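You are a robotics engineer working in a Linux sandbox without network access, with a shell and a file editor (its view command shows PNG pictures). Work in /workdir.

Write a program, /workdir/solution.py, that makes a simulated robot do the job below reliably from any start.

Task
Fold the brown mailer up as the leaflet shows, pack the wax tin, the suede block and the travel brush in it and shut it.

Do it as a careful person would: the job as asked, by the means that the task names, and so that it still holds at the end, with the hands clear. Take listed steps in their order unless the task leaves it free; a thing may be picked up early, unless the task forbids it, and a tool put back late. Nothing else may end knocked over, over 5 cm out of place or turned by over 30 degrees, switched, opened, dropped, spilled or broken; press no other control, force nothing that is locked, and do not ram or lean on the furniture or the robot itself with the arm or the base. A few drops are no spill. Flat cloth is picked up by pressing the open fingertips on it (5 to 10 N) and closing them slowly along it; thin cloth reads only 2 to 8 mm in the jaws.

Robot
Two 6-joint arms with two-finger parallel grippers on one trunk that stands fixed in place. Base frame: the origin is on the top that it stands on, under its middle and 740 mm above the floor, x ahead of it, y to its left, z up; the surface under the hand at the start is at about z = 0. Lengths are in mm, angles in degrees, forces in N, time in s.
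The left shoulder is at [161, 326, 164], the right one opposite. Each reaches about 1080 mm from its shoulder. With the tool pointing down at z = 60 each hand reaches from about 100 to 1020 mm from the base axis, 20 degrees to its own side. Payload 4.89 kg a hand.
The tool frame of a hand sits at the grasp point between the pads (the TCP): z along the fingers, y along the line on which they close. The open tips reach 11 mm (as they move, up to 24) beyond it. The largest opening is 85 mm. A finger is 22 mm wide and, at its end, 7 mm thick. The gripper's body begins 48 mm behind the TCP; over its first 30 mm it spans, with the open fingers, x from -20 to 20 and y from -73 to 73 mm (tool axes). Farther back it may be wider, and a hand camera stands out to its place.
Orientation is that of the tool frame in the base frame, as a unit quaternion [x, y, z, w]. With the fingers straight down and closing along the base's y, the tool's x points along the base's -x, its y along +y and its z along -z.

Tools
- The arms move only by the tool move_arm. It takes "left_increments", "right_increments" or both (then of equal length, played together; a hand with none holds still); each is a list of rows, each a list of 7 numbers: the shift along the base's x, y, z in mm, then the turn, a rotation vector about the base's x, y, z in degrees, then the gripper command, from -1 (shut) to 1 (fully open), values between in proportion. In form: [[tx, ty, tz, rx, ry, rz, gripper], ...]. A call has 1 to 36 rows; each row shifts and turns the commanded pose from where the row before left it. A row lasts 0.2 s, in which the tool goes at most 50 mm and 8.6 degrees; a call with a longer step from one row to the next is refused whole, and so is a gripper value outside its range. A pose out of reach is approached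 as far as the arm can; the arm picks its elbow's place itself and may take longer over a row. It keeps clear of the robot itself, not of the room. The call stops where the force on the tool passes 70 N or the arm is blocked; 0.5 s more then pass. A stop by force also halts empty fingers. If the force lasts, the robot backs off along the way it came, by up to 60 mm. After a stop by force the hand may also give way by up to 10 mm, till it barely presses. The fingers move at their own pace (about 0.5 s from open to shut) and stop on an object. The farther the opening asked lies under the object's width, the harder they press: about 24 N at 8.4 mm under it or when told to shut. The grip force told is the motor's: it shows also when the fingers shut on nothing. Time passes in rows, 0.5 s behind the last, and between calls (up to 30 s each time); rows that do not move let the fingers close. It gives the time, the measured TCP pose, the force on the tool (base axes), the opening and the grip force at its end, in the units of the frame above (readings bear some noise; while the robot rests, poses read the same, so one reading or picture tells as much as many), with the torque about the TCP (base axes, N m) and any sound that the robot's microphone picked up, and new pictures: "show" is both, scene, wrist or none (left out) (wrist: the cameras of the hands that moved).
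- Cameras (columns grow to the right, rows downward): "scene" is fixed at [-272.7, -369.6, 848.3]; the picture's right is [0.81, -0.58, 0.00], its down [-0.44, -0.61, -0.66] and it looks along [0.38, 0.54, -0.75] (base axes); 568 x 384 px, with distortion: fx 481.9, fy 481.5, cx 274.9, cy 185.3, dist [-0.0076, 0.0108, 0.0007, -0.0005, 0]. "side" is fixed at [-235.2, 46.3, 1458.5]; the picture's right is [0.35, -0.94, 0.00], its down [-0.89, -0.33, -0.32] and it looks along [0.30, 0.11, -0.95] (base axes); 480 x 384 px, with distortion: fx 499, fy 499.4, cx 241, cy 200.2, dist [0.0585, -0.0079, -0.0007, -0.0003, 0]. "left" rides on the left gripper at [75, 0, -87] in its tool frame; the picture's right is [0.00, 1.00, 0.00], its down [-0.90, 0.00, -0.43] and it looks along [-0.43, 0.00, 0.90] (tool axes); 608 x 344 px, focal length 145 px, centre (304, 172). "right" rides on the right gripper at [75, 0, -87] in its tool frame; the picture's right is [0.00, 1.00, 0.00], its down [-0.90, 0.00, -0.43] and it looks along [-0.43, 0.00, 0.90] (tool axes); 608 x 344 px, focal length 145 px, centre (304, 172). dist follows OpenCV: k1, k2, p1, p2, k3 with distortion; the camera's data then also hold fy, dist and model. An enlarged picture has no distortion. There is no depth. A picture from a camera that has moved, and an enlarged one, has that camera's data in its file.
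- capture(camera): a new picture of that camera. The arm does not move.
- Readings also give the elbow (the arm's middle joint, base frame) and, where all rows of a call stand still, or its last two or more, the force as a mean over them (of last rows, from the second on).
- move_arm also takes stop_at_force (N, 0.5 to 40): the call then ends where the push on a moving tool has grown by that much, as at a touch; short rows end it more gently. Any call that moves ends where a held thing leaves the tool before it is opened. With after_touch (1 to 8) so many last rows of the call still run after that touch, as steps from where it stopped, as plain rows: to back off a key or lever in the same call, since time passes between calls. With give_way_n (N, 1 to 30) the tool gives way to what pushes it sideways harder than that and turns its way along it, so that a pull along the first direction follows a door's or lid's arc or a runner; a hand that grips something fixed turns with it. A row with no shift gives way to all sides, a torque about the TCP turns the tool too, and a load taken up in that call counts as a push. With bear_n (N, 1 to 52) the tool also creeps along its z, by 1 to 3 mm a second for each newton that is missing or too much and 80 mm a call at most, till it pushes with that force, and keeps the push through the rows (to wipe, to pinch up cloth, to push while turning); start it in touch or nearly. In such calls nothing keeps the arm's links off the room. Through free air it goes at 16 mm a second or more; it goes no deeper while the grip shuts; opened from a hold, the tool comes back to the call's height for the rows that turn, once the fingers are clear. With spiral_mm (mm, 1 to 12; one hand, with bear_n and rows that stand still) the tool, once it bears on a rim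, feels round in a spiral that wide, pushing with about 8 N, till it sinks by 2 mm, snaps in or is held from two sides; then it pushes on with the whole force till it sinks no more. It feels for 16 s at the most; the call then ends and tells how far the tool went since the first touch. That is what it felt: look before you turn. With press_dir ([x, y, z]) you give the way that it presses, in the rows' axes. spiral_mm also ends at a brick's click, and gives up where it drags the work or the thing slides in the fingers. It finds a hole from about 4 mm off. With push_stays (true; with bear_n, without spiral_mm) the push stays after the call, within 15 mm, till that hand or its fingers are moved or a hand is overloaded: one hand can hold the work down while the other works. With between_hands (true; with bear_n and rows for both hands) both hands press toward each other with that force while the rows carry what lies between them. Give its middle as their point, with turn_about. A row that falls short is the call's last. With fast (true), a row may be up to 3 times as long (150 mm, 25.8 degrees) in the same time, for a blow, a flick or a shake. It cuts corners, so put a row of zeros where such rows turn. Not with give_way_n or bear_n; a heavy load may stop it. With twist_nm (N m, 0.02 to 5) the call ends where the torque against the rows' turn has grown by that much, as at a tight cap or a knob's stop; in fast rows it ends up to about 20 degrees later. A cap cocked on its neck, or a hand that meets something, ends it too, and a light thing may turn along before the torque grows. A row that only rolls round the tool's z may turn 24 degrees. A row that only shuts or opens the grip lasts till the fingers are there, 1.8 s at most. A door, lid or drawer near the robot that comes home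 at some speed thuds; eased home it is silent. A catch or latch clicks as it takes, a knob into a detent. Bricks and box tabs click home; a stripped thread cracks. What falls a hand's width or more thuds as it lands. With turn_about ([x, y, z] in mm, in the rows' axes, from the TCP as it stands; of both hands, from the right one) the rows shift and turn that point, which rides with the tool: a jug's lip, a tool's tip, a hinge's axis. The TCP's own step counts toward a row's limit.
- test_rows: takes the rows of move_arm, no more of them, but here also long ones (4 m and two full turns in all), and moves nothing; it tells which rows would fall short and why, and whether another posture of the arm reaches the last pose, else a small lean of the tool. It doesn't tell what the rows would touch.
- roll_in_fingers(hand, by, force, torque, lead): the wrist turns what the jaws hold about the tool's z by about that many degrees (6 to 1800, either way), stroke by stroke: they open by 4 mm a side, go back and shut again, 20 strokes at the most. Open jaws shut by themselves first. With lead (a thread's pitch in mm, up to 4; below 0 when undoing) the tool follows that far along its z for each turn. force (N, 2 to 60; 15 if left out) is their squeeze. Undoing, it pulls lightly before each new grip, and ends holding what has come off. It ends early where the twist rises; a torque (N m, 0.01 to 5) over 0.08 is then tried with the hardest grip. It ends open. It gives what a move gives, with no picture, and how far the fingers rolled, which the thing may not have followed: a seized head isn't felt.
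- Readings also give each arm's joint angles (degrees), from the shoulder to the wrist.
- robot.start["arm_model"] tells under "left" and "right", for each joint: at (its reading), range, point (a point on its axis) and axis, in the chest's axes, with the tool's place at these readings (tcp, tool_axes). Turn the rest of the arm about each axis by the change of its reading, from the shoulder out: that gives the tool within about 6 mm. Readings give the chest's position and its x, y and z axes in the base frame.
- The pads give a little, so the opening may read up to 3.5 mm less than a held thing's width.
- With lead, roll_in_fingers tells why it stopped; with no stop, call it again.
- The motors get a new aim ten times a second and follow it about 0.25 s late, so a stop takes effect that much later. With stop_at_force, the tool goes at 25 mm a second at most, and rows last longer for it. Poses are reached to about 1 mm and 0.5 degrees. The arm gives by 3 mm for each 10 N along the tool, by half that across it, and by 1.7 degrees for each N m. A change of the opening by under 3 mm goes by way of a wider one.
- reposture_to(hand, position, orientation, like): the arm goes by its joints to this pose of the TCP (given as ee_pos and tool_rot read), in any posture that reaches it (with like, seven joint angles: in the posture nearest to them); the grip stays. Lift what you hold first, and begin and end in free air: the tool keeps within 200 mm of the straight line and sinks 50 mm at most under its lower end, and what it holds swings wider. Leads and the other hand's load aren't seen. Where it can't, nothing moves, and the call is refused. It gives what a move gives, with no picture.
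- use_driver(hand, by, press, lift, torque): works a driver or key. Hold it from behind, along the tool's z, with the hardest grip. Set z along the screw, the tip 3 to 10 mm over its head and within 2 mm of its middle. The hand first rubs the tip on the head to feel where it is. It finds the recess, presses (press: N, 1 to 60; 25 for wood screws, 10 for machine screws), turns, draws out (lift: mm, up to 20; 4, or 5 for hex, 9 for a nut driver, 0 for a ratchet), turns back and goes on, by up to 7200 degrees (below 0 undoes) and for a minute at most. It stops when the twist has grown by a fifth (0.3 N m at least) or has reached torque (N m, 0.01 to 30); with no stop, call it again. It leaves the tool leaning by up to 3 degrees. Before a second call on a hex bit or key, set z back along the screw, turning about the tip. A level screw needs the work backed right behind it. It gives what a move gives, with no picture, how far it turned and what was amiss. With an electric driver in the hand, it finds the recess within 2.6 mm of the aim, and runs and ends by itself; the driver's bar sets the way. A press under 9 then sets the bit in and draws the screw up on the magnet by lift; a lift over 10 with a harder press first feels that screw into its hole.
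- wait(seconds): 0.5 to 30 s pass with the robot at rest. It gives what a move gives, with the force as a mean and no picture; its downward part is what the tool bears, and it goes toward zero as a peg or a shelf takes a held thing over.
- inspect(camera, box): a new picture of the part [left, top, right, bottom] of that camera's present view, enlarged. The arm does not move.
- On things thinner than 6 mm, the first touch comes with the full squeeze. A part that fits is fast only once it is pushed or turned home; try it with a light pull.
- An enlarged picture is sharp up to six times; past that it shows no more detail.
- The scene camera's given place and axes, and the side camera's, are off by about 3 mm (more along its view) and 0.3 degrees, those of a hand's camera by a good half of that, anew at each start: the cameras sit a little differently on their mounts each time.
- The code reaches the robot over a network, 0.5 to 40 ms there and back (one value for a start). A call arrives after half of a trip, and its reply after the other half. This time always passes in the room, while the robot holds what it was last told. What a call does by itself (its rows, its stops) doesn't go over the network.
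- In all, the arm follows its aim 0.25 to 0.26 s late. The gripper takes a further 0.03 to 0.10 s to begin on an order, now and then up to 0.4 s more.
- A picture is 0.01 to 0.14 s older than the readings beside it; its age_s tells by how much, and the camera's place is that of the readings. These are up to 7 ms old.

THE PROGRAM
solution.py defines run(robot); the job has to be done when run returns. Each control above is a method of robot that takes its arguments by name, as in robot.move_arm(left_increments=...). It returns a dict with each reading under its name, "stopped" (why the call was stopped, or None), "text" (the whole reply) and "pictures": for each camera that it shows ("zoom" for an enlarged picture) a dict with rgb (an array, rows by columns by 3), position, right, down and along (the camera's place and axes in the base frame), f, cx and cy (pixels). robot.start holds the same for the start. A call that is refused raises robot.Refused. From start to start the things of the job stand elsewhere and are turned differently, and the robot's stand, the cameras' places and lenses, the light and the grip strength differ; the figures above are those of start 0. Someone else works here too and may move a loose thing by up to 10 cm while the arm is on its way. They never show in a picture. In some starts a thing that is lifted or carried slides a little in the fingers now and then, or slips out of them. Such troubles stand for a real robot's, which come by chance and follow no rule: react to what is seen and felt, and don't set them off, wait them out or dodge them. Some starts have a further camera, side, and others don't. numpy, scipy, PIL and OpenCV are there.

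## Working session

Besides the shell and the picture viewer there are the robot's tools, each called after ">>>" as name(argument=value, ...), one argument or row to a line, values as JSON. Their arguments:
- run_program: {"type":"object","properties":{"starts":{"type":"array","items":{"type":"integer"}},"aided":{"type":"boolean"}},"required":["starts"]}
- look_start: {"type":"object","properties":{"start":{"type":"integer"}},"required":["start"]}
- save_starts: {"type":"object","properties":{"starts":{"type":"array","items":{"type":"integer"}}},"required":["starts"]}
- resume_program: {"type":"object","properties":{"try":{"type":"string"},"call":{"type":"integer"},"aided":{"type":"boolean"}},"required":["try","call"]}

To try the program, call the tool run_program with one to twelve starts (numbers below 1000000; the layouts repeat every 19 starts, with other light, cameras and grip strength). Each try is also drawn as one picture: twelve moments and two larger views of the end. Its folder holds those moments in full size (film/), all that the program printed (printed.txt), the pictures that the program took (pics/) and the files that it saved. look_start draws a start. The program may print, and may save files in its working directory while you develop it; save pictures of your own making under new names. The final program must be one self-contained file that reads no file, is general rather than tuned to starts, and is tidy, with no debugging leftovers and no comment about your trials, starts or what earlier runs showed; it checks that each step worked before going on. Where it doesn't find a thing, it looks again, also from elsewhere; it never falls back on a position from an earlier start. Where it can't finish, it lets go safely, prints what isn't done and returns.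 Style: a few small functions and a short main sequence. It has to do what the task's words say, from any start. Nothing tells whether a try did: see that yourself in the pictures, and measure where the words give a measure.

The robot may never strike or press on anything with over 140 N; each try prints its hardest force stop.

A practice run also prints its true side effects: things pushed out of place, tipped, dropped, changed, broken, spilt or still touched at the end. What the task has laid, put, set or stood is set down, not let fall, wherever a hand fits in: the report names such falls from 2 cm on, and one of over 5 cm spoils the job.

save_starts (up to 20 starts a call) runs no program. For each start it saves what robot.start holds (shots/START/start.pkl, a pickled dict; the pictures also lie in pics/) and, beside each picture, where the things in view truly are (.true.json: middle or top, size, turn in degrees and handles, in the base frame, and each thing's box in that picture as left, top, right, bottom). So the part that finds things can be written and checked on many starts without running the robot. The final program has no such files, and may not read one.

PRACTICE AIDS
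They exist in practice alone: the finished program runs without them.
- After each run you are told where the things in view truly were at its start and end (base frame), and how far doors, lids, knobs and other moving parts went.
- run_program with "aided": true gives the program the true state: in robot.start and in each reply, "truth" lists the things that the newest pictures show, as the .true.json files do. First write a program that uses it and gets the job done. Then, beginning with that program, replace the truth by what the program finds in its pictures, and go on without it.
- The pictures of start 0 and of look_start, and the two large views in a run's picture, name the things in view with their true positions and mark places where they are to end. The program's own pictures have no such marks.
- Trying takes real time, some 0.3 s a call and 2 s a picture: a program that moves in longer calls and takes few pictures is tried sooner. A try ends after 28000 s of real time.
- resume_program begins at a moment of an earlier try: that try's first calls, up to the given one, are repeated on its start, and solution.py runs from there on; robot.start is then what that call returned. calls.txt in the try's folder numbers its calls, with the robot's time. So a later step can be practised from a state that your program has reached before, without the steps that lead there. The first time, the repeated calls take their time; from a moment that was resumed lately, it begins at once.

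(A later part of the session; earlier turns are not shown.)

```bash
cd /workdir && cat src/e_close.py src/f_main.py; cat b.sh; cat exp/dbg.py
```

```text
def grip_side(arms, hand):
    """Takes the double side wall between the jaws, which also squares the box to the hand."""
    turn = down(-90, 0, -15)
    arms.go(hand, Way(vec(hand * 130, -30, 130), down(-90), 36), Way(vec(hand * RIM_X, -30, 100), turn))
    arms.trust_reading(hand)
    arms.go(hand, Way(vec(hand * RIM_X, -14, 40), turn, pace=20), Way(None, opening=0), *pause(0.4))


def fold_wing(arms, eyes, hand):
    """Pushes a lid wing forward from behind, sweeps it over, and pinches it flat on the lid."""
    def way(x, y, z, opening, swivel, pace=14, lean=36, tilt=14):
        turn = spin(x=-tilt) * spin(z=hand * swivel) * down(outward(hand), hand * lean)
        return Way(vec(hand * x, y, z) + turn.apply([0, -hand * opening / 2, 0]), turn, opening, pace)

    slope = min(44, eyes.shape["back"] + eyes.shape["lid"])
    y, z = vec(HINGE_Y, 0) + WALL * unit(eyes.shape["back"]) + 72.5 * unit(slope) + 21.5 * unit(slope - 90)
    arms.go(hand, way(165, 30, 150, 0, 0, 45, 20, 0))
    grip_side(arms, -hand)
    arms.go(hand, way(165, 50, 135, 0, 0, 45, 20, 0), way(165, y + 2, z + 4, 0, 0, 45, 25, 0), way(118, y, z, 0, 0, 30, 36, 5), *pause(0.4))
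    arms.go(hand, way(118, 90, 104, 10, 0), way(116, 46, 110, 50, 20), *pause(0.4), way(106, 27, 112, 54, 35), way(88, 19, 113, 54, 35),
            way(66, 23, 113, 54, 35), way(56, 42, 112, 56, 32), *pause(0.4))
    arms.go(hand, way(54, 54, 110, 30, 15, 6, 42), way(56, 60, 108, 2, 0, 4, 42), *pause(1))
    arms.go(hand, way(56, 42, 112, 60, 20, 8), way(95, 36, 125, 70, 20), way(150, 30, 160, 50, 0, 40, 20, 0))
    arms.move({hand: [lookout(hand)], -hand: [Way(None, opening=30), *pause(0.6), along(arms.at(-hand), -60, opening=30), Way(vec(-160 * hand, -20, 170)), lookout(-hand)]})


def lid_point(rise, tuck, distance):
    """Side view of a point past the tuck's crease, with the lid open by rise."""
    return vec(HINGE_Y + 4, WALL + 1) + LID * unit(180 - rise) + distance * unit(180 - rise + tuck)


def swing_lid(arms, eyes):
    """The left hand pushes the lid over the box; the right one holds the side wall until the wing comes."""
    def way(rise, pace=16):
        return Way(vec(0, *lid_point(rise, 46, 22) + 9 * unit(120 - rise)), down(-90), 0, pace)

    grip_side(arms, 1)
    arms.go(-1, Way(vec(-60, 60, 235), down(-90), 0), Way(vec(0, 150, 215)), way(146, 30), *pause(0.4), *(way(rise) for rise in (130, 115, 100, 88)))
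    arms.go(1, Way(None, opening=30), Way(vec(RIM_X, -40, 85)), Way(vec(170, -20, 110)))
    arms.go(-1, *(way(rise) for rise in (75, 60, 45, 30, 14)), *pause(1.4), way(30), way(50), way(65), Way(vec(-60, -60, 215)), lookout(-1))


def back_up(arms):
    """Stands the right fingers behind the top of the back wall."""
    turn = down(0, 16, 38)
    arms.go(1, Way(vec(arms.at(1).tip[0], 100, 110), turn, 0), Way(vec(0, 100, 75)), Way(vec(0, 75, 48)))
    arms.trust_reading(1)
    arms.go(1, Way(vec(-4, HINGE_Y + 9, 48), turn, pace=5))


def finger_edge(y, z, lean, pace=10, higher=39):
    """The waypoint that brings the back of the shut fingers to y and z, so far above their tips: by default at their step."""
    turn = down(-90, 0, lean)
    return Way(vec(0, y, z) + turn.apply([FINGER, 0, higher]), turn, 0, pace)


def crease_tuck(arms, eyes):
    """Catches the tuck flap's edge in the step above the fingertips, and bends it well past square."""
    if arms.at(1).tip[2] > 60:
        back_up(arms)
        eyes.follow()
    arms.go(-1, finger_edge(-100, 225, 5, 45), finger_edge(-100, 168, 5, 30), *pause(0.4), finger_edge(-56, 168, 5), finger_edge(-53, 150, 5),
            *pause(0.4), finger_edge(-46, 118, 5), finger_edge(-31, 106, 0), *pause(3.4))
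    arms.go(-1, finger_edge(-60, 112, 0), finger_edge(-95, 125, 0, 16), finger_edge(-95, 245, 0, 45), lookout(-1))


def tuck_in(arms):
    """Drags the tuck flap back by its face and down behind the front wall, through the thumb notch."""
    face = lambda rise, tuck, lean, pace=10: finger_edge(*lid_point(rise, tuck, 33), lean, pace, 0)
    arms.go(-1, finger_edge(-95, 215, 0, 45), face(80, 58, -8, 30))
    arms.trust_reading(-1)
    arms.go(-1, face(60, 64, -8), face(50, 72, -8), face(46, 84, -8), *pause(0.4), face(46, 100, -8), face(44, 114, -2), *pause(0.4),
            face(34, 114, 4), face(25, 108, 8), finger_edge(-33, 103, 12, 6), finger_edge(-35, 102, 18, 3))


def shut_lid(arms, eyes):
    """The left hand leads the tuck flap in; the right one takes the lid over from it and presses it home."""
    top = lambda y, z, pace: Way(vec(25, y, z), down(0, 16, 38), 0, pace)
    if arms.at(1).tip[2] > 60:
        back_up(arms)
    tuck_in(arms)
    arms.go(1, Way(arms.at(1).tip + [0, 5, 0], pace=2), top(64, 85, 15), top(12, 104, 20), top(10, 90, 6), top(10, 84, 3))
    arms.go(-1, finger_edge(-50, 106, 18, 6), finger_edge(-85, 125, 0, 20))
    arms.go(1, top(4, 76, 4), top(-10, 68, 4), *pause(8))
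    resisted = arms.force(1)[2] > 12
    arms.go(1, top(-10, 76, 2), top(20, 110, 30))
    arms.move({h: [above(arms.at(h), 50), lookout(h)] for h in HANDS})
    if resisted:
        raise GivenUp("something in the box keeps the lid from going down")


def square_up(arms, eyes):
    """Nudges the front wall upright against the shut lid."""
    front = lambda y, z, pace: Way(vec(-12, y, z), down(-90), 0, pace)
    back_up(arms)
    arms.go(-1, front(-85, 85, 45), front(-85, 44, 25), front(-60, 44, 5), *pause(4), front(-80, 44, 10), front(-80, 150, 45))
    arms.go(1, Way(vec(0, 80, 60), pace=10), Way(vec(60, 100, 150)))
    arms.move({h: [lookout(h)] for h in HANDS})


def work_spot(table):
    """Where both arms reach all round the blank, as far as the table's edge and what stands on it allow."""
    spots = [vec(min(240, table.edge - 60) - 6 * k, -16 - 3 * k, -90) for k in range(8)]
    return roomiest(spots, lambda spot: table.clearance(table.tall)[table.marked(folded({**flat(*spot), "tuck": 58}, CORNERS)) > 0].min(), 5)


def between(*poses):
    """Poses on the way through these."""
    return [a + part * vec(*(b - a)[:2], wrap(b[2] - a[2])) for a, b in zip(poses, poses[1:]) for part in np.linspace(0, 1, 7)]


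def drags(eyes):
    """The flaps by which the blank is dragged to the work spot, each with the poses on the way; a raised front wall goes round the mast."""
    here, work = eyes.pose(), work_spot(eyes.table)
    if -170 < here[2] < -10:
        return [(TUCK_FLAP, between(here, *[vec(work[0], 70, here[2])] * int(eyes.shape["front"] > 10), work))]
    turned = vec(min(eyes.table.edge - 143, 180), 100, -150)
    return [(FRONT_FLAP, between(here, vec(205, -55, 135), turned)), (TUCK_FLAP, between(turned, vec(work[0], 70, -150), work))]


def drag(arms, eyes, poses):
    """Drags the blank through these poses by the pinched flap."""
    grip = arms.at(1)
    for pose in poses:
        arms.go(1, arms.from_base(Way(vec(*placed(grip.tip[None], *pose)[0], grip.tip[2]), spin(z=pose[2]) * grip.turn, pace=20)))
        eyes.shape.update(zip(("x", "y", "yaw"), pose))
        check_pinch(arms)
    eyes.follow()


def slide_blank(arms, eyes, toward):
    """Slides the blank some way toward a place, under the right hand's open fingertips."""
    touch = Way(vec(25, -30, CARD), down(-90), 85)
    shift = 110 * unit(bearing(toward - eyes.pose()))
    end = arms.from_base(arms.to_base(touch)._replace(tip=arms.to_base(touch).tip + (*shift, 0)))
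    stand_by(arms, -1)
    arms.go(1, *route(arms, 1, above(touch, 6), 90))
    arms.trust_reading(1)
    arms.go(1, touch._replace(pace=3))
    arms.go(1, *pause(0.6), end._replace(pace=5), bear_n=8)
    arms.trust_reading(1)
    arms.go(1, above(end, 90))
    eyes.shape.update(zip("xy", eyes.pose()[:2] + 0.7 * shift))
    eyes.follow()


def turn_blank(arms, eyes, poses):
    """Drags the blank round by its front wall, and lets that spring back between the open jaws.
    One that lies too near the robot for both hands is only slid out."""
    if eyes.pose()[0] < 90:
        return slide_blank(arms, eyes, poses[5])
    grab_flap(arms, eyes, FRONT_FLAP)
    arms.go(1, pinch(FRONT_FLAP, 90, pace=6))
    eyes.shape["front"] = 90
    drag(arms, eyes, poses)
    arms.go(1, Way(None, opening=85), *pause(0.4), along(arms.at(1), -60, opening=85), Way(vec(0, 60, 110)))
    eyes.follow({"front": 48})


def fetch_blank(arms, eyes):
    """Clears the way and drags the blank to the work spot, where the right hand keeps hold of the tuck flap."""
    for _ in range(8):
        ways = drags(eyes)
        clear_away(arms, eyes, footprint(eyes.table, [flat(*pose) for _, poses in ways for pose in poses], 35))
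        flap, poses = ways[0]
        try:
            if flap is FRONT_FLAP:
                turn_blank(arms, eyes, poses[1:])
                continue
            grab_raised_tuck(arms, eyes) if eyes.shape["back"] > 6 else grab_flap(arms, eyes, flap)
            drag(arms, eyes, poses[1:])
            if np.abs(wrap(eyes.pose() - poses[-1])).max() < 8:
                return
        except Failed:
            pass
        let_go(arms)
        eyes.follow({flap.crease: eyes.shape[flap.crease] / 2})
    raise GivenUp("the blank could not be brought to the work spot")


def recentre(arms, eyes):
    """Drags the open tray back to the work spot by its front wall, if it has strayed."""
    work, front = work_spot(eyes.table), eyes.shape["front"]
    if front > 60 and eyes.shape["lid"] < 10 and (np.abs(wrap(eyes.pose() - work)) > (22, 22, 10)).any():
        grip = Way(vec(30, -HINGE_Y - 40 * unit(front)[0], 38), down(0), 40)
        let_go(arms)
        stand_by(arms, -1)
        arms.go(1, *route(arms, 1, above(grip, 45), 130))
        close_on(arms, grip)
        drag(arms, eyes, between(eyes.pose(), work)[1:])
        arms.go(1, Way(None, opening=40), *pause(0.4), above(arms.at(1), 70, opening=40))
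        look_out(arms)
        eyes.follow({"front": front})


def fold(arms, eyes, step, *where, to, within, also=(), tries=3):
    """Repeats a step until the creases are seen at the angles that it is to give them; others also move with it.
    What looks wrong from where the hands end is first looked at from both sides."""
    def wrong(seen):
        return ", ".join(f"the {k} crease stands at {seen[k]:.0f} instead of {to[k]} degrees" for k in to if abs(seen[k] - to[k]) > within)

    angles = {**to, **dict(also)}
    for _ in range(tries):
        with suppress(Failed):
            recentre(arms, eyes)
            step(arms, eyes, *where)
            if not wrong(eyes.follow(angles)):
                break
        let_go(arms)
        if not wrong(eyes.look_over(angles)):
            break
    else:
        raise GivenUp(wrong(eyes.shape))
    eyes.shape.update(angles)


def both(part, angle):
    return {f"{side} {part}": angle for side in HANDS.values()}


def fold_tray(arms, eyes):
    fold(arms, eyes, fold_back_wall, to={"back": 81, "lid": -38}, within=14, also={"tuck": 40, **both("back ear", -12)}, tries=4)
    fold(arms, eyes, fold_front_wall, to={"front": 88}, within=14, also=both("front ear", -15))
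    for hand in (1, -1):
        fold(arms, eyes, fold_ears, hand, to={f"{HANDS[hand]} {wall} ear": 90 for wall in ("front", "back")}, within=20)
    fold(arms, eyes, right_walls, to={"back": 82, "front": 89}, within=8, also={"lid": -36})
    for hand in (1, -1):
        fold(arms, eyes, fold_side, hand, to=side_angles(hand), within=14)


def close_box(arms, eyes):
    for hand in (1, -1):
        fold(arms, eyes, fold_wing, hand, to={f"{HANDS[hand]} wing": 92}, within=25, also={"lid": -9, "back": 85, "tuck": 38})
    fold(arms, eyes, swing_lid, to={"lid": 37}, within=14, also={"tuck": 45, "back": 90})
    fold(arms, eyes, crease_tuck, to={"tuck": 62}, within=11)
    fold(arms, eyes, shut_lid, to={"lid": 90, "tuck": 90}, within=13, tries=4)
    fold(arms, eyes, square_up, to={"lid": 90}, within=13, tries=1)


def run(robot):
    arms = Arms(robot)
    eyes = Eyes(arms)
    try:
        eyes.survey()
        fold_tray(arms, eyes)
        pack(arms, eyes)
        close_box(arms, eyes)
        print("The mailer is folded, packed and shut.")
    except (Failed, GivenUp, robot.Refused) as trouble:
        print("Not finished:", trouble)
        let_go(arms)
#!/bin/bash
cd /workdir; cat src/[a-y]_*.py exp/dbg.py "$@" > solution.py; python3 -m py_compile solution.py


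# ---- practice logging only ----
import pickle, sys, time as _time, traceback
np.set_printoptions(precision=1, suppress=True, linewidth=200)
NM={'front wall':'front','back wall':'back','lid':'lid','tuck flap':'tuck'}
for _s in('left','right'): NM.update({f'{_s} front ear':f'{_s} front ear',f'{_s} back ear':f'{_s} back ear',f'{_s} lid wing':f'{_s} wing',f'{_s} outer wall':f'{_s} wall',f'{_s} wall top':f'{_s} rim',f'{_s} inner wall':f'{_s} inner'})
def short(k): return k if ' ' not in k else k[0].upper()+''.join(w[0] for w in k.split()[1:])+('g' if 'wing' in k else '')
class D: T={}; n=0; t=0.; rec=[]; calls=0; fresh={}; arms=None; eyes=None
def log(*a):
    with open('log.txt','a') as f: print(f'{D.t:.0f}',*a,file=f)
def keep(**k):
    with open('rec.pk','ab') as f: pickle.dump(k,f)
def things(r):
    t=r.get('truth') or []
    if isinstance(t,dict): t=t.get('things',t)
    return {x['name']:x for x in t}
def caller(skip=('move','go','<dictcomp>','<listcomp>','<genexpr>','<lambda>','move_arm','rise','picture','capture')):
    f=sys._getframe(2); out=[]
    while f and len(out)<2:
        if f.f_code.co_name not in skip and not f.f_code.co_name.startswith('_'): out.append(f'{f.f_code.co_name}:{f.f_lineno}' if not out else f.f_code.co_name)
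        f=f.f_back
    return '<'.join(out)
def true_shape(T,last):
    s=dict(last); P={NM[n[13:]]:t for n,t in T.items() if 'now' in t and n[13:] in NM}
    for n,t in P.items(): s[n]=t['now']
    ys=[];cs=[]
    for n,t in P.items():
        if n in('front','back','lid','tuck') or n.endswith(('wall','rim','inner')): ys.append((bearing(t['axis'])-bearing(PANELS[n][2])-s['yaw']+180)%360-180+s['yaw'])
    if ys: s['yaw']=np.mean(ys)
    for n,t in P.items():
        if PANELS[n][0]=='floor': cs.append(np.array(t['pivot'][:2])-spin(z=s['yaw']).apply([*PANELS[n][1],0])[:2])
    if 'brown mailer' in T: cs.append(T['brown mailer']['centre'][:2])
    if cs: s['x'],s['y']=np.mean(cs,0)
    return s,P,bool(cs)
class Proxy:
    def __init__(s,r): s.r=r; s.start=r.start; s.Refused=r.Refused
    def capture(s,camera):
        r=s.r.capture(camera=camera); D.n+=1; D.calls+=1; D.t=r.get('time',D.t); p=r['pictures'][camera]; p['n']=D.n=D.calls; p['cam']=camera; p['truth']=things(r); return r
    def move_arm(s,**kw):
        r=s.r.move_arm(**kw); D.t=r['time']; D.calls+=1; A=D.arms; o=f'  c{D.calls} {caller()}'
        for h,nm in HANDS.items():
            F=A.axes.inv().apply(r[nm+'_ft_force']); op=r[nm+'_opening']; mv=nm+'_increments' in kw
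            if mv:
                tip=A.local((np.array(r[nm+'_ee_pos']),Rotation.from_quat(r[nm+'_tool_rot'])),np.clip(op,0,85)).tip; e=tip-A.at(h).tip
                o+=f' {nm[0].upper()}{tip.round().astype(int)}'+(f' e{e}' if np.linalg.norm(e)>3 else '')
            if np.linalg.norm(F)>2.5: o+=f' {nm[0]}F{F.round().astype(int)}'
            if mv and 1<op<84: o+=f' o{op:.1f}'
        if r['stopped']: o+=' STOP '+str(r['stopped'])[:170]
        for line in r['text'].split('\n'):
            if not line.startswith(('left_','right_','chest','time','left joints','right joints','stopped','stops so far','head pan','hardest press')) and line.strip(): o+=' ~'+line[:170]
        log(re.sub(r'\[ +','[',re.sub(r'(?<=\S)  +',' ',o))); return r
def _patch():
    ai,ei,fo,cl,se,fi,fa,si=Arms.__init__,Eyes.__init__,Eyes.follow,Eyes.close_look,Eyes.search,fitted,Failed.__init__,spot_item
    pic=Eyes.picture
    def _ai(s,r): D.arms=s; ai(s,r)
    def _ei(s,a): D.eyes=s; ei(s,a); log('mount',s.mount)
    def _pic(s,h): p=pic(s,h); D.rec=(D.rec+[p])[-8:]; return p
    def slim(ps): return [{k:v for k,v in p.items() if k in('n','cam','truth','position','right','down','along','f','cx','cy')} for p in ps]
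    def merged(ps):
        T={}
        for p in ps: T.update(p.get('truth',{}))
        return T
    def _fi(g,d,ps): r=fi(g,d,ps); D.fit.append(f'{(np.abs(r[1])<2.5).sum()}/{len(r[1])}'); return r
    def _fo(s,angles=(),pictures=None):
        before=dict(s.shape); D.fit=[]; t=_time.process_time(); r=fo(s,angles,pictures); t=_time.process_time()-t; ps=pictures or D.rec[-2:]; T=merged(ps); ts,P,has=true_shape(T,r)
        o=f"SEE {caller()} p{ps[0]['n']} [{r['x']:.0f} {r['y']:.0f} {r['yaw']:.0f}] {'>'.join(D.fit)} {t:.1f}s"
        if has: o+=f" err{vec(*spin(z=-r['yaw']).apply([r['x']-ts['x'],r['y']-ts['y'],0])[:2],r['yaw']-ts['yaw'])}"
        for k in CREASES:
            if k in dict(angles) or (k in P and max(abs(r[k]-ts[k]),abs(s.shape[k]-ts[k]))>8): o+=f" {short(k)}={r[k]:.0f}"+(f"({ts[k]:.0f})" if k in P else '')
        log(o); keep(kind='follow',who=caller(),before=before,angles=dict(angles),pics=slim(ps),seen=dict(r),t=D.t); return r
    def _si(*a,**k): r=si(*a,**k); D.sc.append(r[0]); return r
    def off(name,pose,T):
        if name not in T or pose is None: return ''
        t=T[name]; c=t.get('centre') or t.get('top'); return f" err{vec(*(pose[:2]-c[:2]),0 if name=='wax tin' else wrap(pose[2]-t['yaw'],180))} z{c[2]:.0f}"+(f" tilt{t['tilt']}" if t.get('tilt',0)>3 else '')
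    def _cl(s,name,p,near,reach=130,base=0.):
        D.sc=[]; r=cl(s,name,p,near); log(f"LOOK {caller()} p{p['n']} {name} {r} sc{np.round(D.sc,2).tolist()}{off(name,r,p['truth'])}")
        keep(kind='close',name=name,pics=slim([p]),near=near,reach=reach,base=base,got=r,items=dict(s.items),t=D.t); return r
    def _se(s,name,pictures=None):
        D.sc=[]
        try: se(s,name,pictures)
        finally: log(f"SEARCH {caller()} p{D.n} {name} {s.items.get(name)} sc{np.round(D.sc,2).tolist()}{off(name,s.items.get(name),merged(pictures or D.rec[-4:]))}")
    def _fa(s,*a): fa(s,*a); log('FAILED',caller(),*a)
    D.sc=[]; D.fit=[]
    Arms.__init__,Eyes.__init__,Eyes.follow,Eyes.close_look,Eyes.search,Eyes.picture,Failed.__init__=_ai,_ei,_fo,_cl,_se,_pic,_fa
    globals().update(fitted=_fi,spot_item=_si)
_patch()
_run=run
def run(robot):
    try: _run(Proxy(robot))
    except Exception: log('CRASH',traceback.format_exc()); print('CRASH',traceback.format_exc()[-300:])
    log('END cpu',round(_time.process_time()))
```

```bash
cd /workdir && cat src/b_see.py; cat exp/chain.py
```

```text
def both_halves(*outline):
    return [*outline, *((-x, y) for x, y in outline[::-1])]


def blank_panels():
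    """Each panel's parent, a point and the direction of its crease, and its outline on the flat blank."""
    ear = [(83.5, 51.5), (125, 51.5), (128.5, 55), (128.5, 93), (103, 107.5), (83.5, 109)]
    wing = [(77.5, 112.5), (90, 116), (100, 121), (110, 128), (120, 138), (131.5, 152), (131.5, 181.5), (77.5, 200)]
    corner = [vec(52, 239.5) + 22 * unit(a) for a in range(0, 91, 15)]
    notch = [vec(0, -110) + 10.5 * unit(a) for a in (0, 30, 60)]
    panels = {"floor": (None, (0, 0), (1, 0), both_halves((85.8, -48.7), (85.8, 48.7))),
              "front": ("floor", (0, -48.7), (-1, 0), both_halves((83.5, -48.7), (83.5, -110), *notch, (0, -99.5))),
              "back": ("floor", (0, 48.7), (1, 0), both_halves((83.5, 48.7), (83.5, 110.4))),
              "lid": ("back", (0, 110.4), (1, 0), both_halves((77.5, 110.4), (77.5, 205.3))),
              "tuck": ("lid", (0, 205.3), (1, 0), both_halves((74, 205.3), *corner))}
    for hand, side in HANDS.items():
        for name, parent, outline in (("front ear", "front", np.multiply(ear, (1, -1))), ("back ear", "back", ear), ("wing", "lid", wing),
                                      ("wall", "floor", [(85.8, -49), (147.8, -49), (147.8, 49), (85.8, 49)]),
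                                      ("rim", f"{side} wall", [(147.8, -47), (152.3, -47), (152.3, 47), (147.8, 47)]),
                                      ("inner", f"{side} rim", [(152.3, -46.5), (213.3, -43.3), (213.3, 43.3), (152.3, 46.5)])):
            panels[f"{side} {name}"] = (parent, (hand * outline[0][0], 0), (0, -hand), np.multiply(outline, (hand, 1)))
    return panels


PANELS = blank_panels()
CREASES = list(PANELS)[1:]


def edge_pairs(outline):
    """Points every few millimetres round an outline, each followed by one a little farther on."""
    points = []
    for a, b in zip(np.array(outline), np.roll(outline, -1, 0)):
        count = int(np.linalg.norm(b - a) / 6)
        points += [a + (b - a) * (k + 0.5 + step) / count for k in range(count) for step in (0, 0.1)]
    return points


CORNERS = [np.array([(*p, 0, 1) for p in panel[3]]) for panel in PANELS.values()]
EDGES = [np.array([(*p, 0, 1) for p in edge_pairs(panel[3])]) for panel in PANELS.values()]


def folded(shape, points):
    """Each panel's points in the base frame, for a shape that gives x, y, yaw and the creases' angles."""
    frames = {}
    for name, (parent, point, axis, _) in PANELS.items():
        frame = np.eye(4)
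        if parent:
            frame[:3, :3] = cv2.Rodrigues(np.radians(shape[name]) * vec(*axis, 0))[0]
            frame[:3, 3] = vec(*point, 0) - frame[:3, :2] @ point
        else:
            frame[:3, :3], frame[:3, 3] = cv2.Rodrigues(np.radians([0, 0, shape["yaw"]]))[0], (shape["x"], shape["y"], CARD / 2)
        frames[name] = frames.get(parent, np.eye(4)) @ frame
    return [p @ frame[:3].T for p, frame in zip(points, frames.values())]


def flat(x, y, yaw):
    return {"x": x, "y": y, "yaw": yaw, **dict.fromkeys(CREASES, 0.0)}


def camera_axes(picture):
    return np.array([picture["right"], picture["down"], picture["along"]])


def in_view(picture, points):
    return (points - picture["position"]) @ camera_axes(picture).T


def pixels(picture, seen):
    return seen[..., :2] / np.maximum(seen[..., 2:], 1) * picture["f"] + (picture["cx"] - 0.5, picture["cy"] - 0.5)


def sample(image, where):
    return cv2.remap(image, where.astype(np.float32), None, cv2.INTER_LINEAR, borderValue=0)


def ramp(values, low, high):
    return np.clip((values - low) / (high - low), 0, 1).astype(np.float32)


# Edges of the open gripper in its own camera's view, in the tool frame: two ends, and a step toward the background.
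GRIPPER_EDGES = (((-10.4, 42.6, 5), (-10.4, 42.6, -25), (0, -0.9, 0)), ((11.6, 43.6, 8.1), (11.6, 48, 8.1), (0, 0, 0.9)),
                 ((12.6, 8, -49.4), (12.6, 12, -49.4), (0, 0, 0.45)))


def mount_error(picture, place, turn):
    """How far a hand's camera sits off its given place, along its own axes, from where it sees the dark gripper."""
    errors = np.mgrid[-4:4:25j, -4:4:25j, -7:7:43j].reshape(3, -1).T
    green, contrast = cv2.GaussianBlur(picture["rgb"][..., 1].astype(np.float32), (0, 0), 0.8), 0
    for side in (-1, 1):
        points = np.vstack([(np.linspace(a, b, 5) + np.multiply(step, side)) * (1, y, 1) for a, b, step in GRIPPER_EDGES for y in (-1, 1)])
        contrast += side * sample(green, pixels(picture, in_view(picture, place + turn.apply(points)) - errors[:, None])).sum(axis=1)
    return errors[np.argmax(contrast - (errors ** 2).sum(axis=1))]


TABLE_TINT = (-18, 17)


def tints(picture):
    """How warm, how yellow and how bright each pixel is. The first two are ratios of the channels, which shade hardly changes."""
    r, g, b = 100 * np.log(cv2.GaussianBlur(picture["rgb"].astype(np.float32), (0, 0), 0.8) + 8).transpose(2, 0, 1)
    return np.dstack([r - g, g - b, g])


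def colour_cast(picture):
    """How far a camera's tints are off, judged by the green table top between the arms."""
    top = sample(tints(picture), pixels(picture, in_view(picture, np.mgrid[0:260:5, -340:340:5, :1][..., 0].T)))
    return np.float32([*np.median(top[(top[..., 0] < -4) & (top[..., 2] > 410)], axis=0)[:2] - TABLE_TINT, 0])


def tinted(picture, cast):
    """Adds colour maps to a picture."""
    warm, yellow, g = (tints(picture) - cast).transpose(2, 0, 1)
    brown = np.clip((yellow + 0.5 * warm - 24) / 12, -1, 1)
    card = brown * np.where(brown > 0, ramp(yellow, 14, 24), np.maximum(ramp(-warm, 2, 8) * ramp(g, 350, 390), ramp(g, 460, 485)))
    green = -warm * ramp(yellow + 0.4 * warm, -2, 4) * ramp(g, 385, 400)
    table = ramp(green / np.median(np.append(green[green > 6], 20)), 0.3, 0.5)
    return {**picture, "card": card, "table": table, "thing": 1 - table, "red": ramp(warm - yellow, 8, 35),
            "blue": ramp(-yellow, 15, 40), "orange": ramp(warm + yellow + (g + warm - 480) / 5, 35, 95), "light": (g + warm) / 100}


def silhouette(picture, outlines):
    mask = np.zeros(picture["rgb"].shape[:2], np.uint8)
    for outline in outlines:
        seen, kept = in_view(picture, outline), []
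        for a, b in zip(seen, np.roll(seen, -1, 0)):
            kept += [a] * int(a[2] > 8) + [a + (b - a) * (8 - a[2]) / (b[2] - a[2] + 1e-9)] * int((a[2] > 8) != (b[2] > 8))
        if kept:
            cv2.fillPoly(mask, [np.int32(8 * pixels(picture, np.array(kept)))], 1, shift=3)
    return mask


def agreement(shape, pictures):
    """Card pixels under a shape speak for it. Others speak more strongly against it, as other things are brown too."""
    outlines = folded(shape, CORNERS)
    covered = np.concatenate([p["card"][silhouette(p, outlines) > 0] for p in pictures])
    return float(np.minimum(covered, 3 * covered).sum())


def edge_errors(picture, shape, points, reach):
    """How many mm the card's outline lies off the model's, at the points where that shows; and how each change moves them."""
    seen, mask = in_view(picture, points), silhouette(picture, folded(shape, CORNERS))
    place, scale = pixels(picture, seen[:, ::2]), seen[0, ::2, 2] / picture["f"]
    normal = (pixels(picture, seen[0, 1::2]) - place[0]) @ [[0, 1], [-1, 0]]
    normal /= np.linalg.norm(normal, axis=1, keepdims=True) + 1e-9
    inside = sample(mask, place[0, :, None] + normal[:, None] * vec(-2.5, 2.5)[:, None]).astype(int) @ (1, -1)
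    normal *= inside[:, None]
    steps = np.arange(-reach - 4, reach + 5)
    profile = sample(picture["card"], place[0, :, None] + normal[:, None] * steps[:, None])
    smooth = cv2.blur(profile, (3, 1))
    clear = np.minimum(smooth[:, 1:-7], -smooth[:, 7:-1])
    best = np.argmax(clear - 0.3 * (steps[4:-4] / reach) ** 2, axis=1)
    window = np.take_along_axis(profile, best[:, None] + np.arange(9), axis=1)
    offset = best - reach - 4.5 + ramp(window, -0.3, 0.3).sum(axis=1)
    good = (clear.max(axis=1) > 0.4) & (seen[0, ::2, 2] > 25)
    moves = np.einsum("pni,ni->np", place[1:] - place[0], normal)
    return (offset * scale - CARD / 2)[good], (moves * scale[:, None])[good]


def fitted(guess, doubts, pictures):
    """The shape near the guess whose outline best meets the pictures; doubts tells what may be off, and how far."""
    shape, spread = dict(guess), vec(*doubts.values())
    for reach, near in ((30, 12), (20, 8), (14, 5), (10, 3), (8, 2), (6, 1.5), (6, 1.5)):
        points = np.array([np.vstack(folded(s, EDGES)) for s in (shape, *({**shape, k: shape[k] + 0.1} for k in doubts))])
        errors, moves = map(np.concatenate, zip(*(edge_errors(p, shape, points, reach) for p in pictures)))
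        moves, strayed, step = 10 * moves, vec(*(shape[k] - guess[k] for k in doubts)), np.zeros(len(doubts))
        for _ in range(4):
            weighted = moves.T / (1 + ((errors - moves @ step) / near) ** 2) ** 2 / (2 * near) ** 2
            step = np.linalg.solve(weighted @ moves + np.diag(spread ** -2), weighted @ errors - strayed / spread ** 2)
        shape.update({k: shape[k] + change for k, change in zip(doubts, step)})
    return shape, errors


def bent_onto(shape, before, angles, pictures):
    """Bends creases that were to get these angles till the shape covers the card best; the angles have the benefit of the doubt."""
    def score(shape):
        sunk = -np.vstack(folded(shape, CORNERS))[:, 2].min()
        overbent = sum(max(0, shape[k] - max(0, before[k], angles[k]) - 8) for k in angles)
        return agreement(shape, pictures) - 3 * sum(abs(shape[k] - angles[k]) for k in angles) - 100 * (max(0, sunk - 5) + overbent)

    def bent(shape, crease, by, undone):
        return {**shape, crease: shape[crease] + by, **{k: shape[k] - by * undone for k in angles if PANELS[k][0] == crease}}

    starts = [{k: before[k] + part * (angles[k] - before[k]) for k in angles} for part in np.linspace(1, 0, 5)]
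    shape = max(({**shape, **start} for start in (*starts, dict.fromkeys(angles, 0))), key=score)
    for k, angle in angles.items():
        shape = max(({**shape, k: value} for value in {shape[k], *np.linspace(before[k], angle, 5), 0, angle / 3, -angle / 2}), key=score)
    for step in (16, 8, 8, 4):
        for k in angles:
            carries = any(PANELS[other][0] == k for other in angles)
            shape = max([shape, *(bent(shape, k, by, undone) for by in (-step, step) for undone in {0, carries})], key=score)
    return shape


def shifted_onto(shape, pictures):
    """Slides and turns a shape till it covers the card in the pictures best."""
    for step in (40, 40, 25, 25, 15, 15, 8, 8, 4):
        for key, size in (("x", step), ("y", step), ("yaw", step / 4)):
            shape = max(({**shape, key: shape[key] + way * size} for way in (0, -1, 1)), key=lambda s: agreement(s, pictures))
    return shape

def peek(tag,arms):
    T={}
    for c in('left','scene'): T.update(things(arms.robot.r.capture(camera=c)))
    P={NM[n[13:]]:t['now'] for n,t in T.items() if 'now' in t and n[13:] in NM}
    log('PEEK',vec(*tag).round().astype(int),[P.get(k) for k in('back','lid','tuck')],arms.force(1).round(),arms.read(1,'finger_force'))
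def fold_tray(arms,eyes):
    legs = (([(25, 0, 65, 4), (60, 0, 85, 5), (107, 0, 120, 5.5)], 3), ([(60, 0, 80, 3)],.4),([(35,0,65,2.5)],.4),([(12, 0, 51, 2)], 0.4))
    fetch_blank(arms, eyes)
    turn, last, slipped = down(-90, -17, -15), chain_angles(eyes.shape), 0
    arms.go(-1, *route(arms, -1, Way(vec(0, -24, 50), turn, 0), 200))
    eyes.follow()
    press(arms, -1, (0, -24), turn, 38)
    for leg, seconds in legs:
        arms.go(1, *(along(chain(*angles), -slipped) for a, b in zip([last, *leg], leg) for angles in np.linspace(a, b, 5)[1:]), *pause(seconds))
        last = leg[-1]; peek(last,arms)
    slipped = pull_taut(arms, last, slipped); peek([slipped],arms)
    for a in [*np.linspace(last,(30,-30,51,0),5)[1:],*np.linspace((30,-30,51,0),(55,-50,58,0),5)[1:]]:
        arms.go(1,along(chain(*a),-slipped),*pause(.4)); peek(a,arms)
    raise GivenUp('exp')
def let_go(arms): pass
```

```bash
cd /workdir && cat lg.sh; ls runs | tail -15; ./lg.sh 044_start176 'fold_back_wall|pull_taut|SEE|FAILED|grab|close_on|press' 200 | head -120
```

```text
#!/bin/bash
# lg.sh RUN [grep pattern] [width]
cat /workdir/runs/$1*/log.txt | sed -E 's/ ~hardest press.*//; s/:[0-9]+</</; s/ [0-9.]+s / /; s/ \(the readings.*//; s/; the commanded pose.*//; s/: the force on the tool changed by as much as was asked/ touch/; s/STOP stopped in/STOP/' | grep -E "${2:-^[0-9]+ [A-Z]|STOP|~}" | cut -c1-${3:-170}
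042_start165
042_start167
043_start142
044_start141
044_start142
044_start163
044_start164
044_start166
044_start170
044_start171
044_start172
044_start173
044_start174
044_start175
044_start176
5 SEE survey<run p2 [107 170 261] 691/782 err[-1.  -1.4 -0.1]
29 SEE set_down<transfer p16 [106 168 261] 158/162 err[ 0.7 -1.8 -0.1]
50 SEE set_down<transfer p27 [108 170 261] 213/217 err[-0.9 -0.7 -0.1]
75 SEE set_down<transfer p38 [106 169 261] 178/194 err[ 0.5 -1.7 -0.1]
81   c40 stand_by<grab_flap R[374 298 280]
84   c41 grab_flap<fetch_blank L[24 151 51]
92   c42 grab_flap<fetch_blank R[69 294 90]
93   c43 grab_flap<fetch_blank R[29 278 61]
93 SEE grab_flap<fetch_blank p44 [107 169 261] 155/158 err[-0.5 -0.9 -0.2]
94   c46 press<grab_flap L[23 153 11]
96   c47 press<grab_flap L[23 150 5] e[-0.2 -0.9 8.5] lF[-3 -4 27]
97   c48 bear<press L[23 150 4] e[-0.3 -0.9 10.2] lF[-3 -4 33]
97   c49 lift_flap<grab_flap lF[-3 -5 33] R[29 278 43]
97 SEE lift_flap<grab_flap p50 [108 171 260] 119/120 err[-1.6 -0.2 -0.4] tuck=-0(0)
106   c56 lift_flap<grab_flap lF[-3 -4 33] R[29 275 43]
106 SEE lift_flap<grab_flap p57 [108 170 260] 106/108 err[-1.3 -0.3 -0.4] tuck=27(26)
113   c59 grab_flap<fetch_blank lF[-3 -4 33] R[29 243 60] o34.2
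116   c60 close_on<grab_flap lF[-3 -5 34] R[31 220 23] o2.1
116   c61 grab_flap<fetch_blank L[23 149 46]
120   c62 stand_by<grab_flap L[-118 213 281]
126 SEE drag<fetch_blank p69 [239 -20 -90] 350/373 err[ 0.6 -1.9 -0.1]
130   c71 fold_back_wall<fold L[1 -27 50]
130 SEE fold_back_wall<fold p72 [240 -19 -90] 302/327 err[ 0.3 -0.8  0.1]
131   c74 press<fold_back_wall L[0 -26 12] e[-0.2 -2.4 1.9]
133   c75 press<fold_back_wall L[0 -24 4] e[-0.5 0.4 10.5] lF[-9 -6 36]
140   c76 fold_back_wall<fold lF[-4 -1 34] R[31 -13 182] rF[5 0 2] o2.1
141   c77 pull_taut<fold_back_wall lF[-5 0 34] R[31 -14 183] rF[3 1 1] o2.1
142   c78 pull_taut<fold_back_wall lF[-4 -2 33] R[31 -15 184] rF[4 0 0] o2.1
142   c79 pull_taut<fold_back_wall lF[-5 -1 34] R[31 -15 186] rF[4 1 0] o2.1
143   c80 pull_taut<fold_back_wall lF[-5 -1 32] R[32 -17 187] rF[4 1 -1] o2.1
144   c81 pull_taut<fold_back_wall lF[-5 0 33] R[31 -18 187] rF[3 1 -3] o2.1
148   c82 fold_back_wall<fold lF[-4 -1 33] R[30 231 65] e[-0.3 2.8 1.5] rF[2 7 2] o2.3
149   c83 pull_taut<fold_back_wall lF[-4 -1 34] R[30 231 66] rF[1 6 2] o2.3
150   c84 pull_taut<fold_back_wall lF[-4 -1 34] R[30 232 67] rF[2 2 1] o2.3
150   c85 pull_taut<fold_back_wall lF[-4 -1 33] R[30 232 68] o2.1
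151   c86 pull_taut<fold_back_wall lF[-4 -1 34] R[30 232 69] rF[-3 0 0] o2.1
152   c87 pull_taut<fold_back_wall lF[-4 -1 34] R[30 233 71] o2.1
152   c88 pull_taut<fold_back_wall lF[-4 0 33] R[30 234 73] o2.1 ~the right wrist leant on something, up to 29 N
156   c89 fold_back_wall<fold lF[-4 -2 34] R[31 221 70] e[1.2 3.8 1.2] rF[0 7 3] o4.0 ~the right wrist leant on something, up to 33 N
156 FAILED check_pinch<fold_back_wall the flap is not in the jaws
158 FAILED spare<roomiest the arm would meet the wall
166 SEE look_over<fold p95 [239 -16 -90] 248/419 err[-0.1 -2.4  0. ] back=16 lid=-9 tuck=41
168   c97 stand_by<grab_raised_tuck L[-264 102 278]
173   c98 grab_raised_tuck<fetch_blank R[31 247 99] o70.3
173 SEE grab_raised_tuck<fetch_blank p99 [239 -16 -90] 198/347 err[-0.1 -2.1  0.2] back=7(9) lid=3(16) tuck=36(28)
177   c101 close_on<grab_raised_tuck R[29 215 41] o1.7
181 SEE drag<fetch_blank p108 [241 -17 -90] 149/261 err[-0.4 -3.1  0.1] lid=3(16)
185   c110 fold_back_wall<fold L[-2 -22 49]
185 SEE fold_back_wall<fold p111 [249 -13 -92] 84/163 err[-4.8  4.2 -1.9] lid=3(16)
186   c113 press<fold_back_wall L[-1 -22 9]
188   c114 press<fold_back_wall L[0 -23 4] e[0.5 1.1 10.1] lF[-6 1 29]
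189   c115 bear<press L[1 -23 4] e[0.6 1.1 13. ] lF[-7 0 37]
196   c116 fold_back_wall<fold lF[-5 2 43] R[34 -11 176] e[4.3 1.7 -4.1] rF[15 3 -8] o1.7
200   c117 fold_back_wall<fold lF[-4 9 35] R[28 213 52] e[-1.7 -8.3 -3.4] rF[0 -18 -4] o2.1
204   c118 fold_back_wall<fold lF[-3 6 36] R[30 208 52] e[0.1 4.1 1.1] rF[3 10 3] o2.0
212   c119 fold_back_wall<fold lF[-6 4 38] R[33 21 147] rF[13 1 1] o2.2
215   c120 fold_back_wall<fold lF[-7 3 37] R[32 21 147] rF[13 1 2] o2.2
217   c121 fold_back_wall<fold lF[-7 3 37] R[30 108 160] e[-0.4 -1.6 -3. ] rF[2 -1 -5] o2.2
220   c122 fold_back_wall<fold lF[-7 2 37] R[120 -1 189]
221   c123 fold_back_wall<fold L[-1 -24 18]
221 SEE fold<fold_tray p124 [247 -17 -90] 244/265 err[-0.5  0.1 -0. ] back=57(20) lid=-29(35) tuck=38 Lbe=-13(0) Rbe=-19(0)
230 SEE look_over<fold p130 [246 -17 -90] 357/423 err[-0.3 -1.1 -0.1] back=54 lid=-23(35) tuck=39(5) Lbe=-13(0) Rbe=-19(0)
233   c132 stand_by<grab_raised_tuck L[-267 91 279]
237   c133 grab_raised_tuck<fetch_blank R[29 194 178] o70.0
237 SEE grab_raised_tuck<fetch_blank p134 [245 -18 -90] 294/369 err[ 0.8 -2.  -0. ] back=52(20) lid=-23(35) tuck=37(5) Lbe=-13(0) Rbe=-19(0)
240   c136 close_on<grab_raised_tuck R[30 177 112] o2.1
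245 SEE drag<fetch_blank p143 [243 -17 -90] 294/344 err[ 1.1 -2.8 -0.1] back=52(18) lid=-23(36) tuck=37(12) Lbe=-13(0) Rbe=-19(0)
249   c145 fold_back_wall<fold L[0 -25 50]
249 SEE fold_back_wall<fold p146 [245 -15 -90] 249/297 err[ 0.2 -0.8 -0.1] back=52(18) lid=-23(36) tuck=37(12) Lbe=-13(0)
250   c148 press<fold_back_wall L[0 -26 10]
252   c149 press<fold_back_wall L[0 -22 4] e[0.1 1.6 10.6] lF[-5 -3 31]
252   c150 bear<press L[0 -22 4] e[0.2 1.6 12.8] lF[-5 -3 36]
260   c151 fold_back_wall<fold lF[-4 -1 40] R[31 -14 179] rF[3 3 -6] o2.1
264   c152 fold_back_wall<fold lF[-3 3 33] R[30 216 54] e[-0. -5.5 -1.9] rF[0 -12 -3] o2.1
268   c153 fold_back_wall<fold lF[-2 -1 32] R[31 210 55] e[0.8 6.2 3.5] rF[2 16 8] o2.1
275   c154 fold_back_wall<fold lF[-3 -1 34] R[31 20 148] rF[6 1 1] o2.1
278   c155 fold_back_wall<fold lF[-3 0 33] R[31 20 148] rF[6 1 2] o2.1
281   c156 fold_back_wall<fold lF[-2 -1 34] R[31 107 163] rF[1 -2 -4] o2.1
283   c157 fold_back_wall<fold lF[-2 0 35] R[119 -2 189]
283   c158 fold_back_wall<fold L[0 -23 19]
283 SEE fold<fold_tray p159 [247 -14 -90] 239/261 err[-1.1  0.1  0.1] back=54(18) lid=-26(34) tuck=37 Lbe=-11(0) Rbe=-16(0)
294 SEE look_over<fold p165 [245 -14 -90] 365/439 err[-0.8 -1.5  0.1] back=50 lid=-19(34) tuck=39(5) Lbe=-11(0) Rbe=-16(0)
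296   c167 stand_by<grab_raised_tuck L[-264 96 279]
300   c168 grab_raised_tuck<fetch_blank R[29 198 173] o70.3
300 SEE grab_raised_tuck<fetch_blank p169 [244 -15 -90] 304/386 err[ 0.3 -1.9  0.1] back=43(18) lid=-9(34) tuck=26(5) Lbe=-11(0) Rbe=-16(0)
304   c171 close_on<grab_raised_tuck R[30 182 113] o1.9
308 SEE drag<fetch_blank p178 [243 -18 -90] 305/363 err[ 0.8 -2.2 -0. ] back=43(18) lid=-9(34) tuck=26(9) Lbe=-11(0) Rbe=-16(0)
312   c180 fold_back_wall<fold L[-1 -22 50]
312 SEE fold_back_wall<fold p181 [244 -16 -90] 277/300 err[-0.5 -0.8 -0.1] back=43(18) lid=-9(34) tuck=26(9) Lbe=-11(0)
313   c183 press<fold_back_wall L[-1 -22 11]
315   c184 press<fold_back_wall L[1 -24 4] e[1.1 -0.5 10.4] lF[-9 -2 30]
316   c185 bear<press L[1 -24 4] e[1.2 -0.5 13.2] lF[-11 -3 37]
323   c186 fold_back_wall<fold lF[-6 0 42] R[33 -13 181] rF[0 2 -5] o1.9
327   c187 fold_back_wall<fold lF[-3 3 37] R[31 218 56] e[1.4 -3.2 0.3] rF[-2 -8 -2] o1.9
331   c188 fold_back_wall<fold lF[-3 -1 36] R[32 213 56] e[1.8 9.4 5. ] rF[3 19 8] o1.9
339   c189 fold_back_wall<fold lF[-3 -1 38] R[32 20 149] e[2.4 -1.1 1.9] rF[9 1 0] o1.9
342   c190 fold_back_wall<fold lF[-4 -1 37] R[32 20 149] rF[7 0 2] o1.9
344   c191 fold_back_wall<fold lF[-4 -1 36] R[32 108 162] rF[3 -1 -2] o1.9
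347   c192 fold_back_wall<fold lF[-3 -1 38] R[120 1 188]
348   c193 fold_back_wall<fold L[2 -25 20]
348 SEE fold<fold_tray p194 [245 -17 -90] 241/260 err[-0.2 -0.3 -0.2] back=60(19) lid=-32(38) tuck=39 Lbe=-11(0) Rbe=-21(0)
358 SEE look_over<fold p200 [244 -17 -90] 350/441 err[-0.2 -1.1 -0.3] back=35 lid=7(38) tuck=37(6) Lbe=-11(0) Rbe=-21(0)
```

```bash
cd /workdir && for r in 044_start141 044_start171 044_start174 044_start175 044_start166; do echo $r; ./lg.sh $r 'fold_back_wall|pull_taut' 170 | head -24; done
```

```text
044_start141
128   c60 fold_back_wall<fold L[-1 -28 48] e[-0.9 -3.5 -2.1]
128 SEE fold_back_wall<fold p61 [227 -21 -90] 300/306 err[-0.3 -0.3 -0.3]
129   c63 press<fold_back_wall L[0 -27 9] e[0.1 -3.4 -1.4]
131   c64 press<fold_back_wall L[1 -22 4] e[0.6 1.6 10.7] lF[-1 -4 24]
140   c66 fold_back_wall<fold lF[-5 -2 40] R[31 -14 178] rF[5 2 -5] o1.7
144   c67 fold_back_wall<fold lF[-3 1 38] R[29 221 58] rF[-3 1 0] o1.7
144   c68 pull_taut<fold_back_wall lF[-4 1 37] R[30 221 58] rF[-2 -3 -2] o1.7
148   c69 fold_back_wall<fold lF[-4 0 37] R[30 207 55] rF[0 4 1] o1.7
156   c70 fold_back_wall<fold lF[-4 -1 36] R[30 21 152] rF[2 1 6] o1.7
159   c71 fold_back_wall<fold lF[-3 0 37] R[30 21 151] rF[2 0 5] o1.7
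161   c72 fold_back_wall<fold lF[-2 1 38] R[30 111 167] rF[-5 -1 0] o1.7
164   c73 fold_back_wall<fold lF[-2 1 36] R[119 -2 190]
164   c74 fold_back_wall<fold L[0 -21 21] e[0.4 3. 1.1]
044_start171
128   c69 fold_back_wall<fold L[1 -23 48]
128 SEE fold_back_wall<fold p70 [241 -16 -90] 318/329 err[ 0.3  0.2 -0.4]
129   c72 press<fold_back_wall L[2 -22 8] e[2.3 2.1 -1.8]
130   c73 press<fold_back_wall L[-1 -25 4] e[-0.5 -0.8 10.5] lF[0 -1 27]
139   c75 fold_back_wall<fold lF[0 0 37] R[31 -11 179] rF[3 2 -5] o1.7
143   c76 fold_back_wall<fold lF[-2 3 35] R[29 220 55] rF[0 -6 -1] o1.7
146   c77 fold_back_wall<fold lF[-1 0 35] R[30 206 52] rF[1 3 1] o1.7
154   c78 fold_back_wall<fold lF[-1 0 35] R[30 24 150] e[0.2 2.7 2.9] rF[7 1 6] o1.7
157   c79 fold_back_wall<fold lF[-2 0 36] R[30 24 150] e[0.1 2.7 2.8] rF[6 1 4] o1.7
160   c80 fold_back_wall<fold lF[-2 -1 35] R[30 109 163] rF[-4 -1 0] o1.7
162   c81 fold_back_wall<fold lF[-2 -1 35] R[118 -1 190]
163   c82 fold_back_wall<fold L[-3 -27 19] e[-3.4 -2.9 -0.9]
044_start174
116   c58 fold_back_wall<fold L[0 -23 51] rF[-2 -1 3]
116 SEE fold_back_wall<fold p59 [241 -17 -90] 315/319 err[-1.4  0.5 -0.1]
118   c61 press<fold_back_wall L[-1 -23 11] rF[0 -1 3]
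119   c62 press<fold_back_wall L[0 -24 4] e[0.1 -0.3 10.5] lF[-7 0 27] rF[0 0 3]
128   c64 fold_back_wall<fold lF[-7 -1 38] R[31 -15 178] e[1.3 -1.9 -2.3] rF[4 2 -5] o2.1
132   c65 fold_back_wall<fold lF[-6 3 36] R[29 221 54] rF[-1 -5 -1] o2.1
135   c66 fold_back_wall<fold lF[-4 0 36] R[30 207 51] e[0.4 3. -0. ] rF[2 4 1] o2.1
143   c67 fold_back_wall<fold lF[-3 -1 37] R[31 22 150] e[1.5 1. 2.5] rF[-1 1 6] o2.1
146   c68 fold_back_wall<fold lF[-3 -1 36] R[32 22 150] e[1.6 1. 2.5] rF[1 1 6] o2.1
148   c69 fold_back_wall<fold lF[-2 -1 36] R[31 110 163] rF[4 0 0] o2.1
151   c70 fold_back_wall<fold lF[-3 -1 37] R[119 0 186] e[-1.1 0.1 -3.5]
152   c71 fold_back_wall<fold L[0 -25 20]
044_start175
142   c73 fold_back_wall<fold L[-1 -25 52]
142 SEE fold_back_wall<fold p74 [239 -17 -90] 300/324 err[-1.1 -1.3 -0.2]
144   c76 press<fold_back_wall L[0 -24 12]
145   c77 press<fold_back_wall L[0 -24 4] e[0.4 0.4 10.5] lF[-5 -2 29]
154   c79 fold_back_wall<fold lF[-5 -3 39] R[31 -13 180] rF[0 2 -5] o1.9
158   c80 fold_back_wall<fold lF[-4 0 37] R[29 221 56] rF[-1 -3 0] o1.9
161   c81 fold_back_wall<fold lF[-5 -1 36] R[30 205 53] rF[0 4 1] o1.9
169   c82 fold_back_wall<fold lF[-4 -1 35] R[31 20 151] e[0.6 -1.2 3.4] rF[3 0 5] o1.9
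172   c83 fold_back_wall<fold lF[-5 -1 36] R[31 20 151] e[0.6 -1.2 3.3] rF[3 1 5] o1.9
175   c84 fold_back_wall<fold lF[-3 -1 35] R[31 109 164] o1.9
177   c85 fold_back_wall<fold lF[-4 -1 36] R[120 0 188]
178   c86 fold_back_wall<fold L[1 -25 20]
044_start166
174   c98 fold_back_wall<fold L[-1 -25 51]
174 SEE fold_back_wall<fold p99 [239 -21 -90] 255/273 err[ 2.6 -1.4  0.2]
175   c101 press<fold_back_wall L[-1 -24 11]
177   c102 press<fold_back_wall L[1 -25 4] e[0.8 -0.6 10.3] lF[-5 -1 31]
185   c104 fold_back_wall<fold lF[-2 -2 37] R[29 -13 179] rF[-5 3 -4] o1.9
189   c105 fold_back_wall<fold lF[0 1 34] R[29 221 55] rF[-2 -4 0] o1.9
192   c106 fold_back_wall<fold lF[-1 0 35] R[29 206 51] rF[1 3 0] o1.9
200   c107 fold_back_wall<fold lF[0 0 34] R[29 22 152] e[-1.4 0.3 4.1] rF[-1 2 5] o1.9
203   c108 fold_back_wall<fold lF[-1 -1 34] R[29 22 151] e[-1.4 0.3 4. ] rF[-1 1 6] o1.9
206   c109 fold_back_wall<fold lF[0 -2 35] R[29 109 163] o1.9
208   c110 fold_back_wall<fold lF[-2 1 36] R[121 -1 189]
209   c111 fold_back_wall<fold L[2 -25 19]
```

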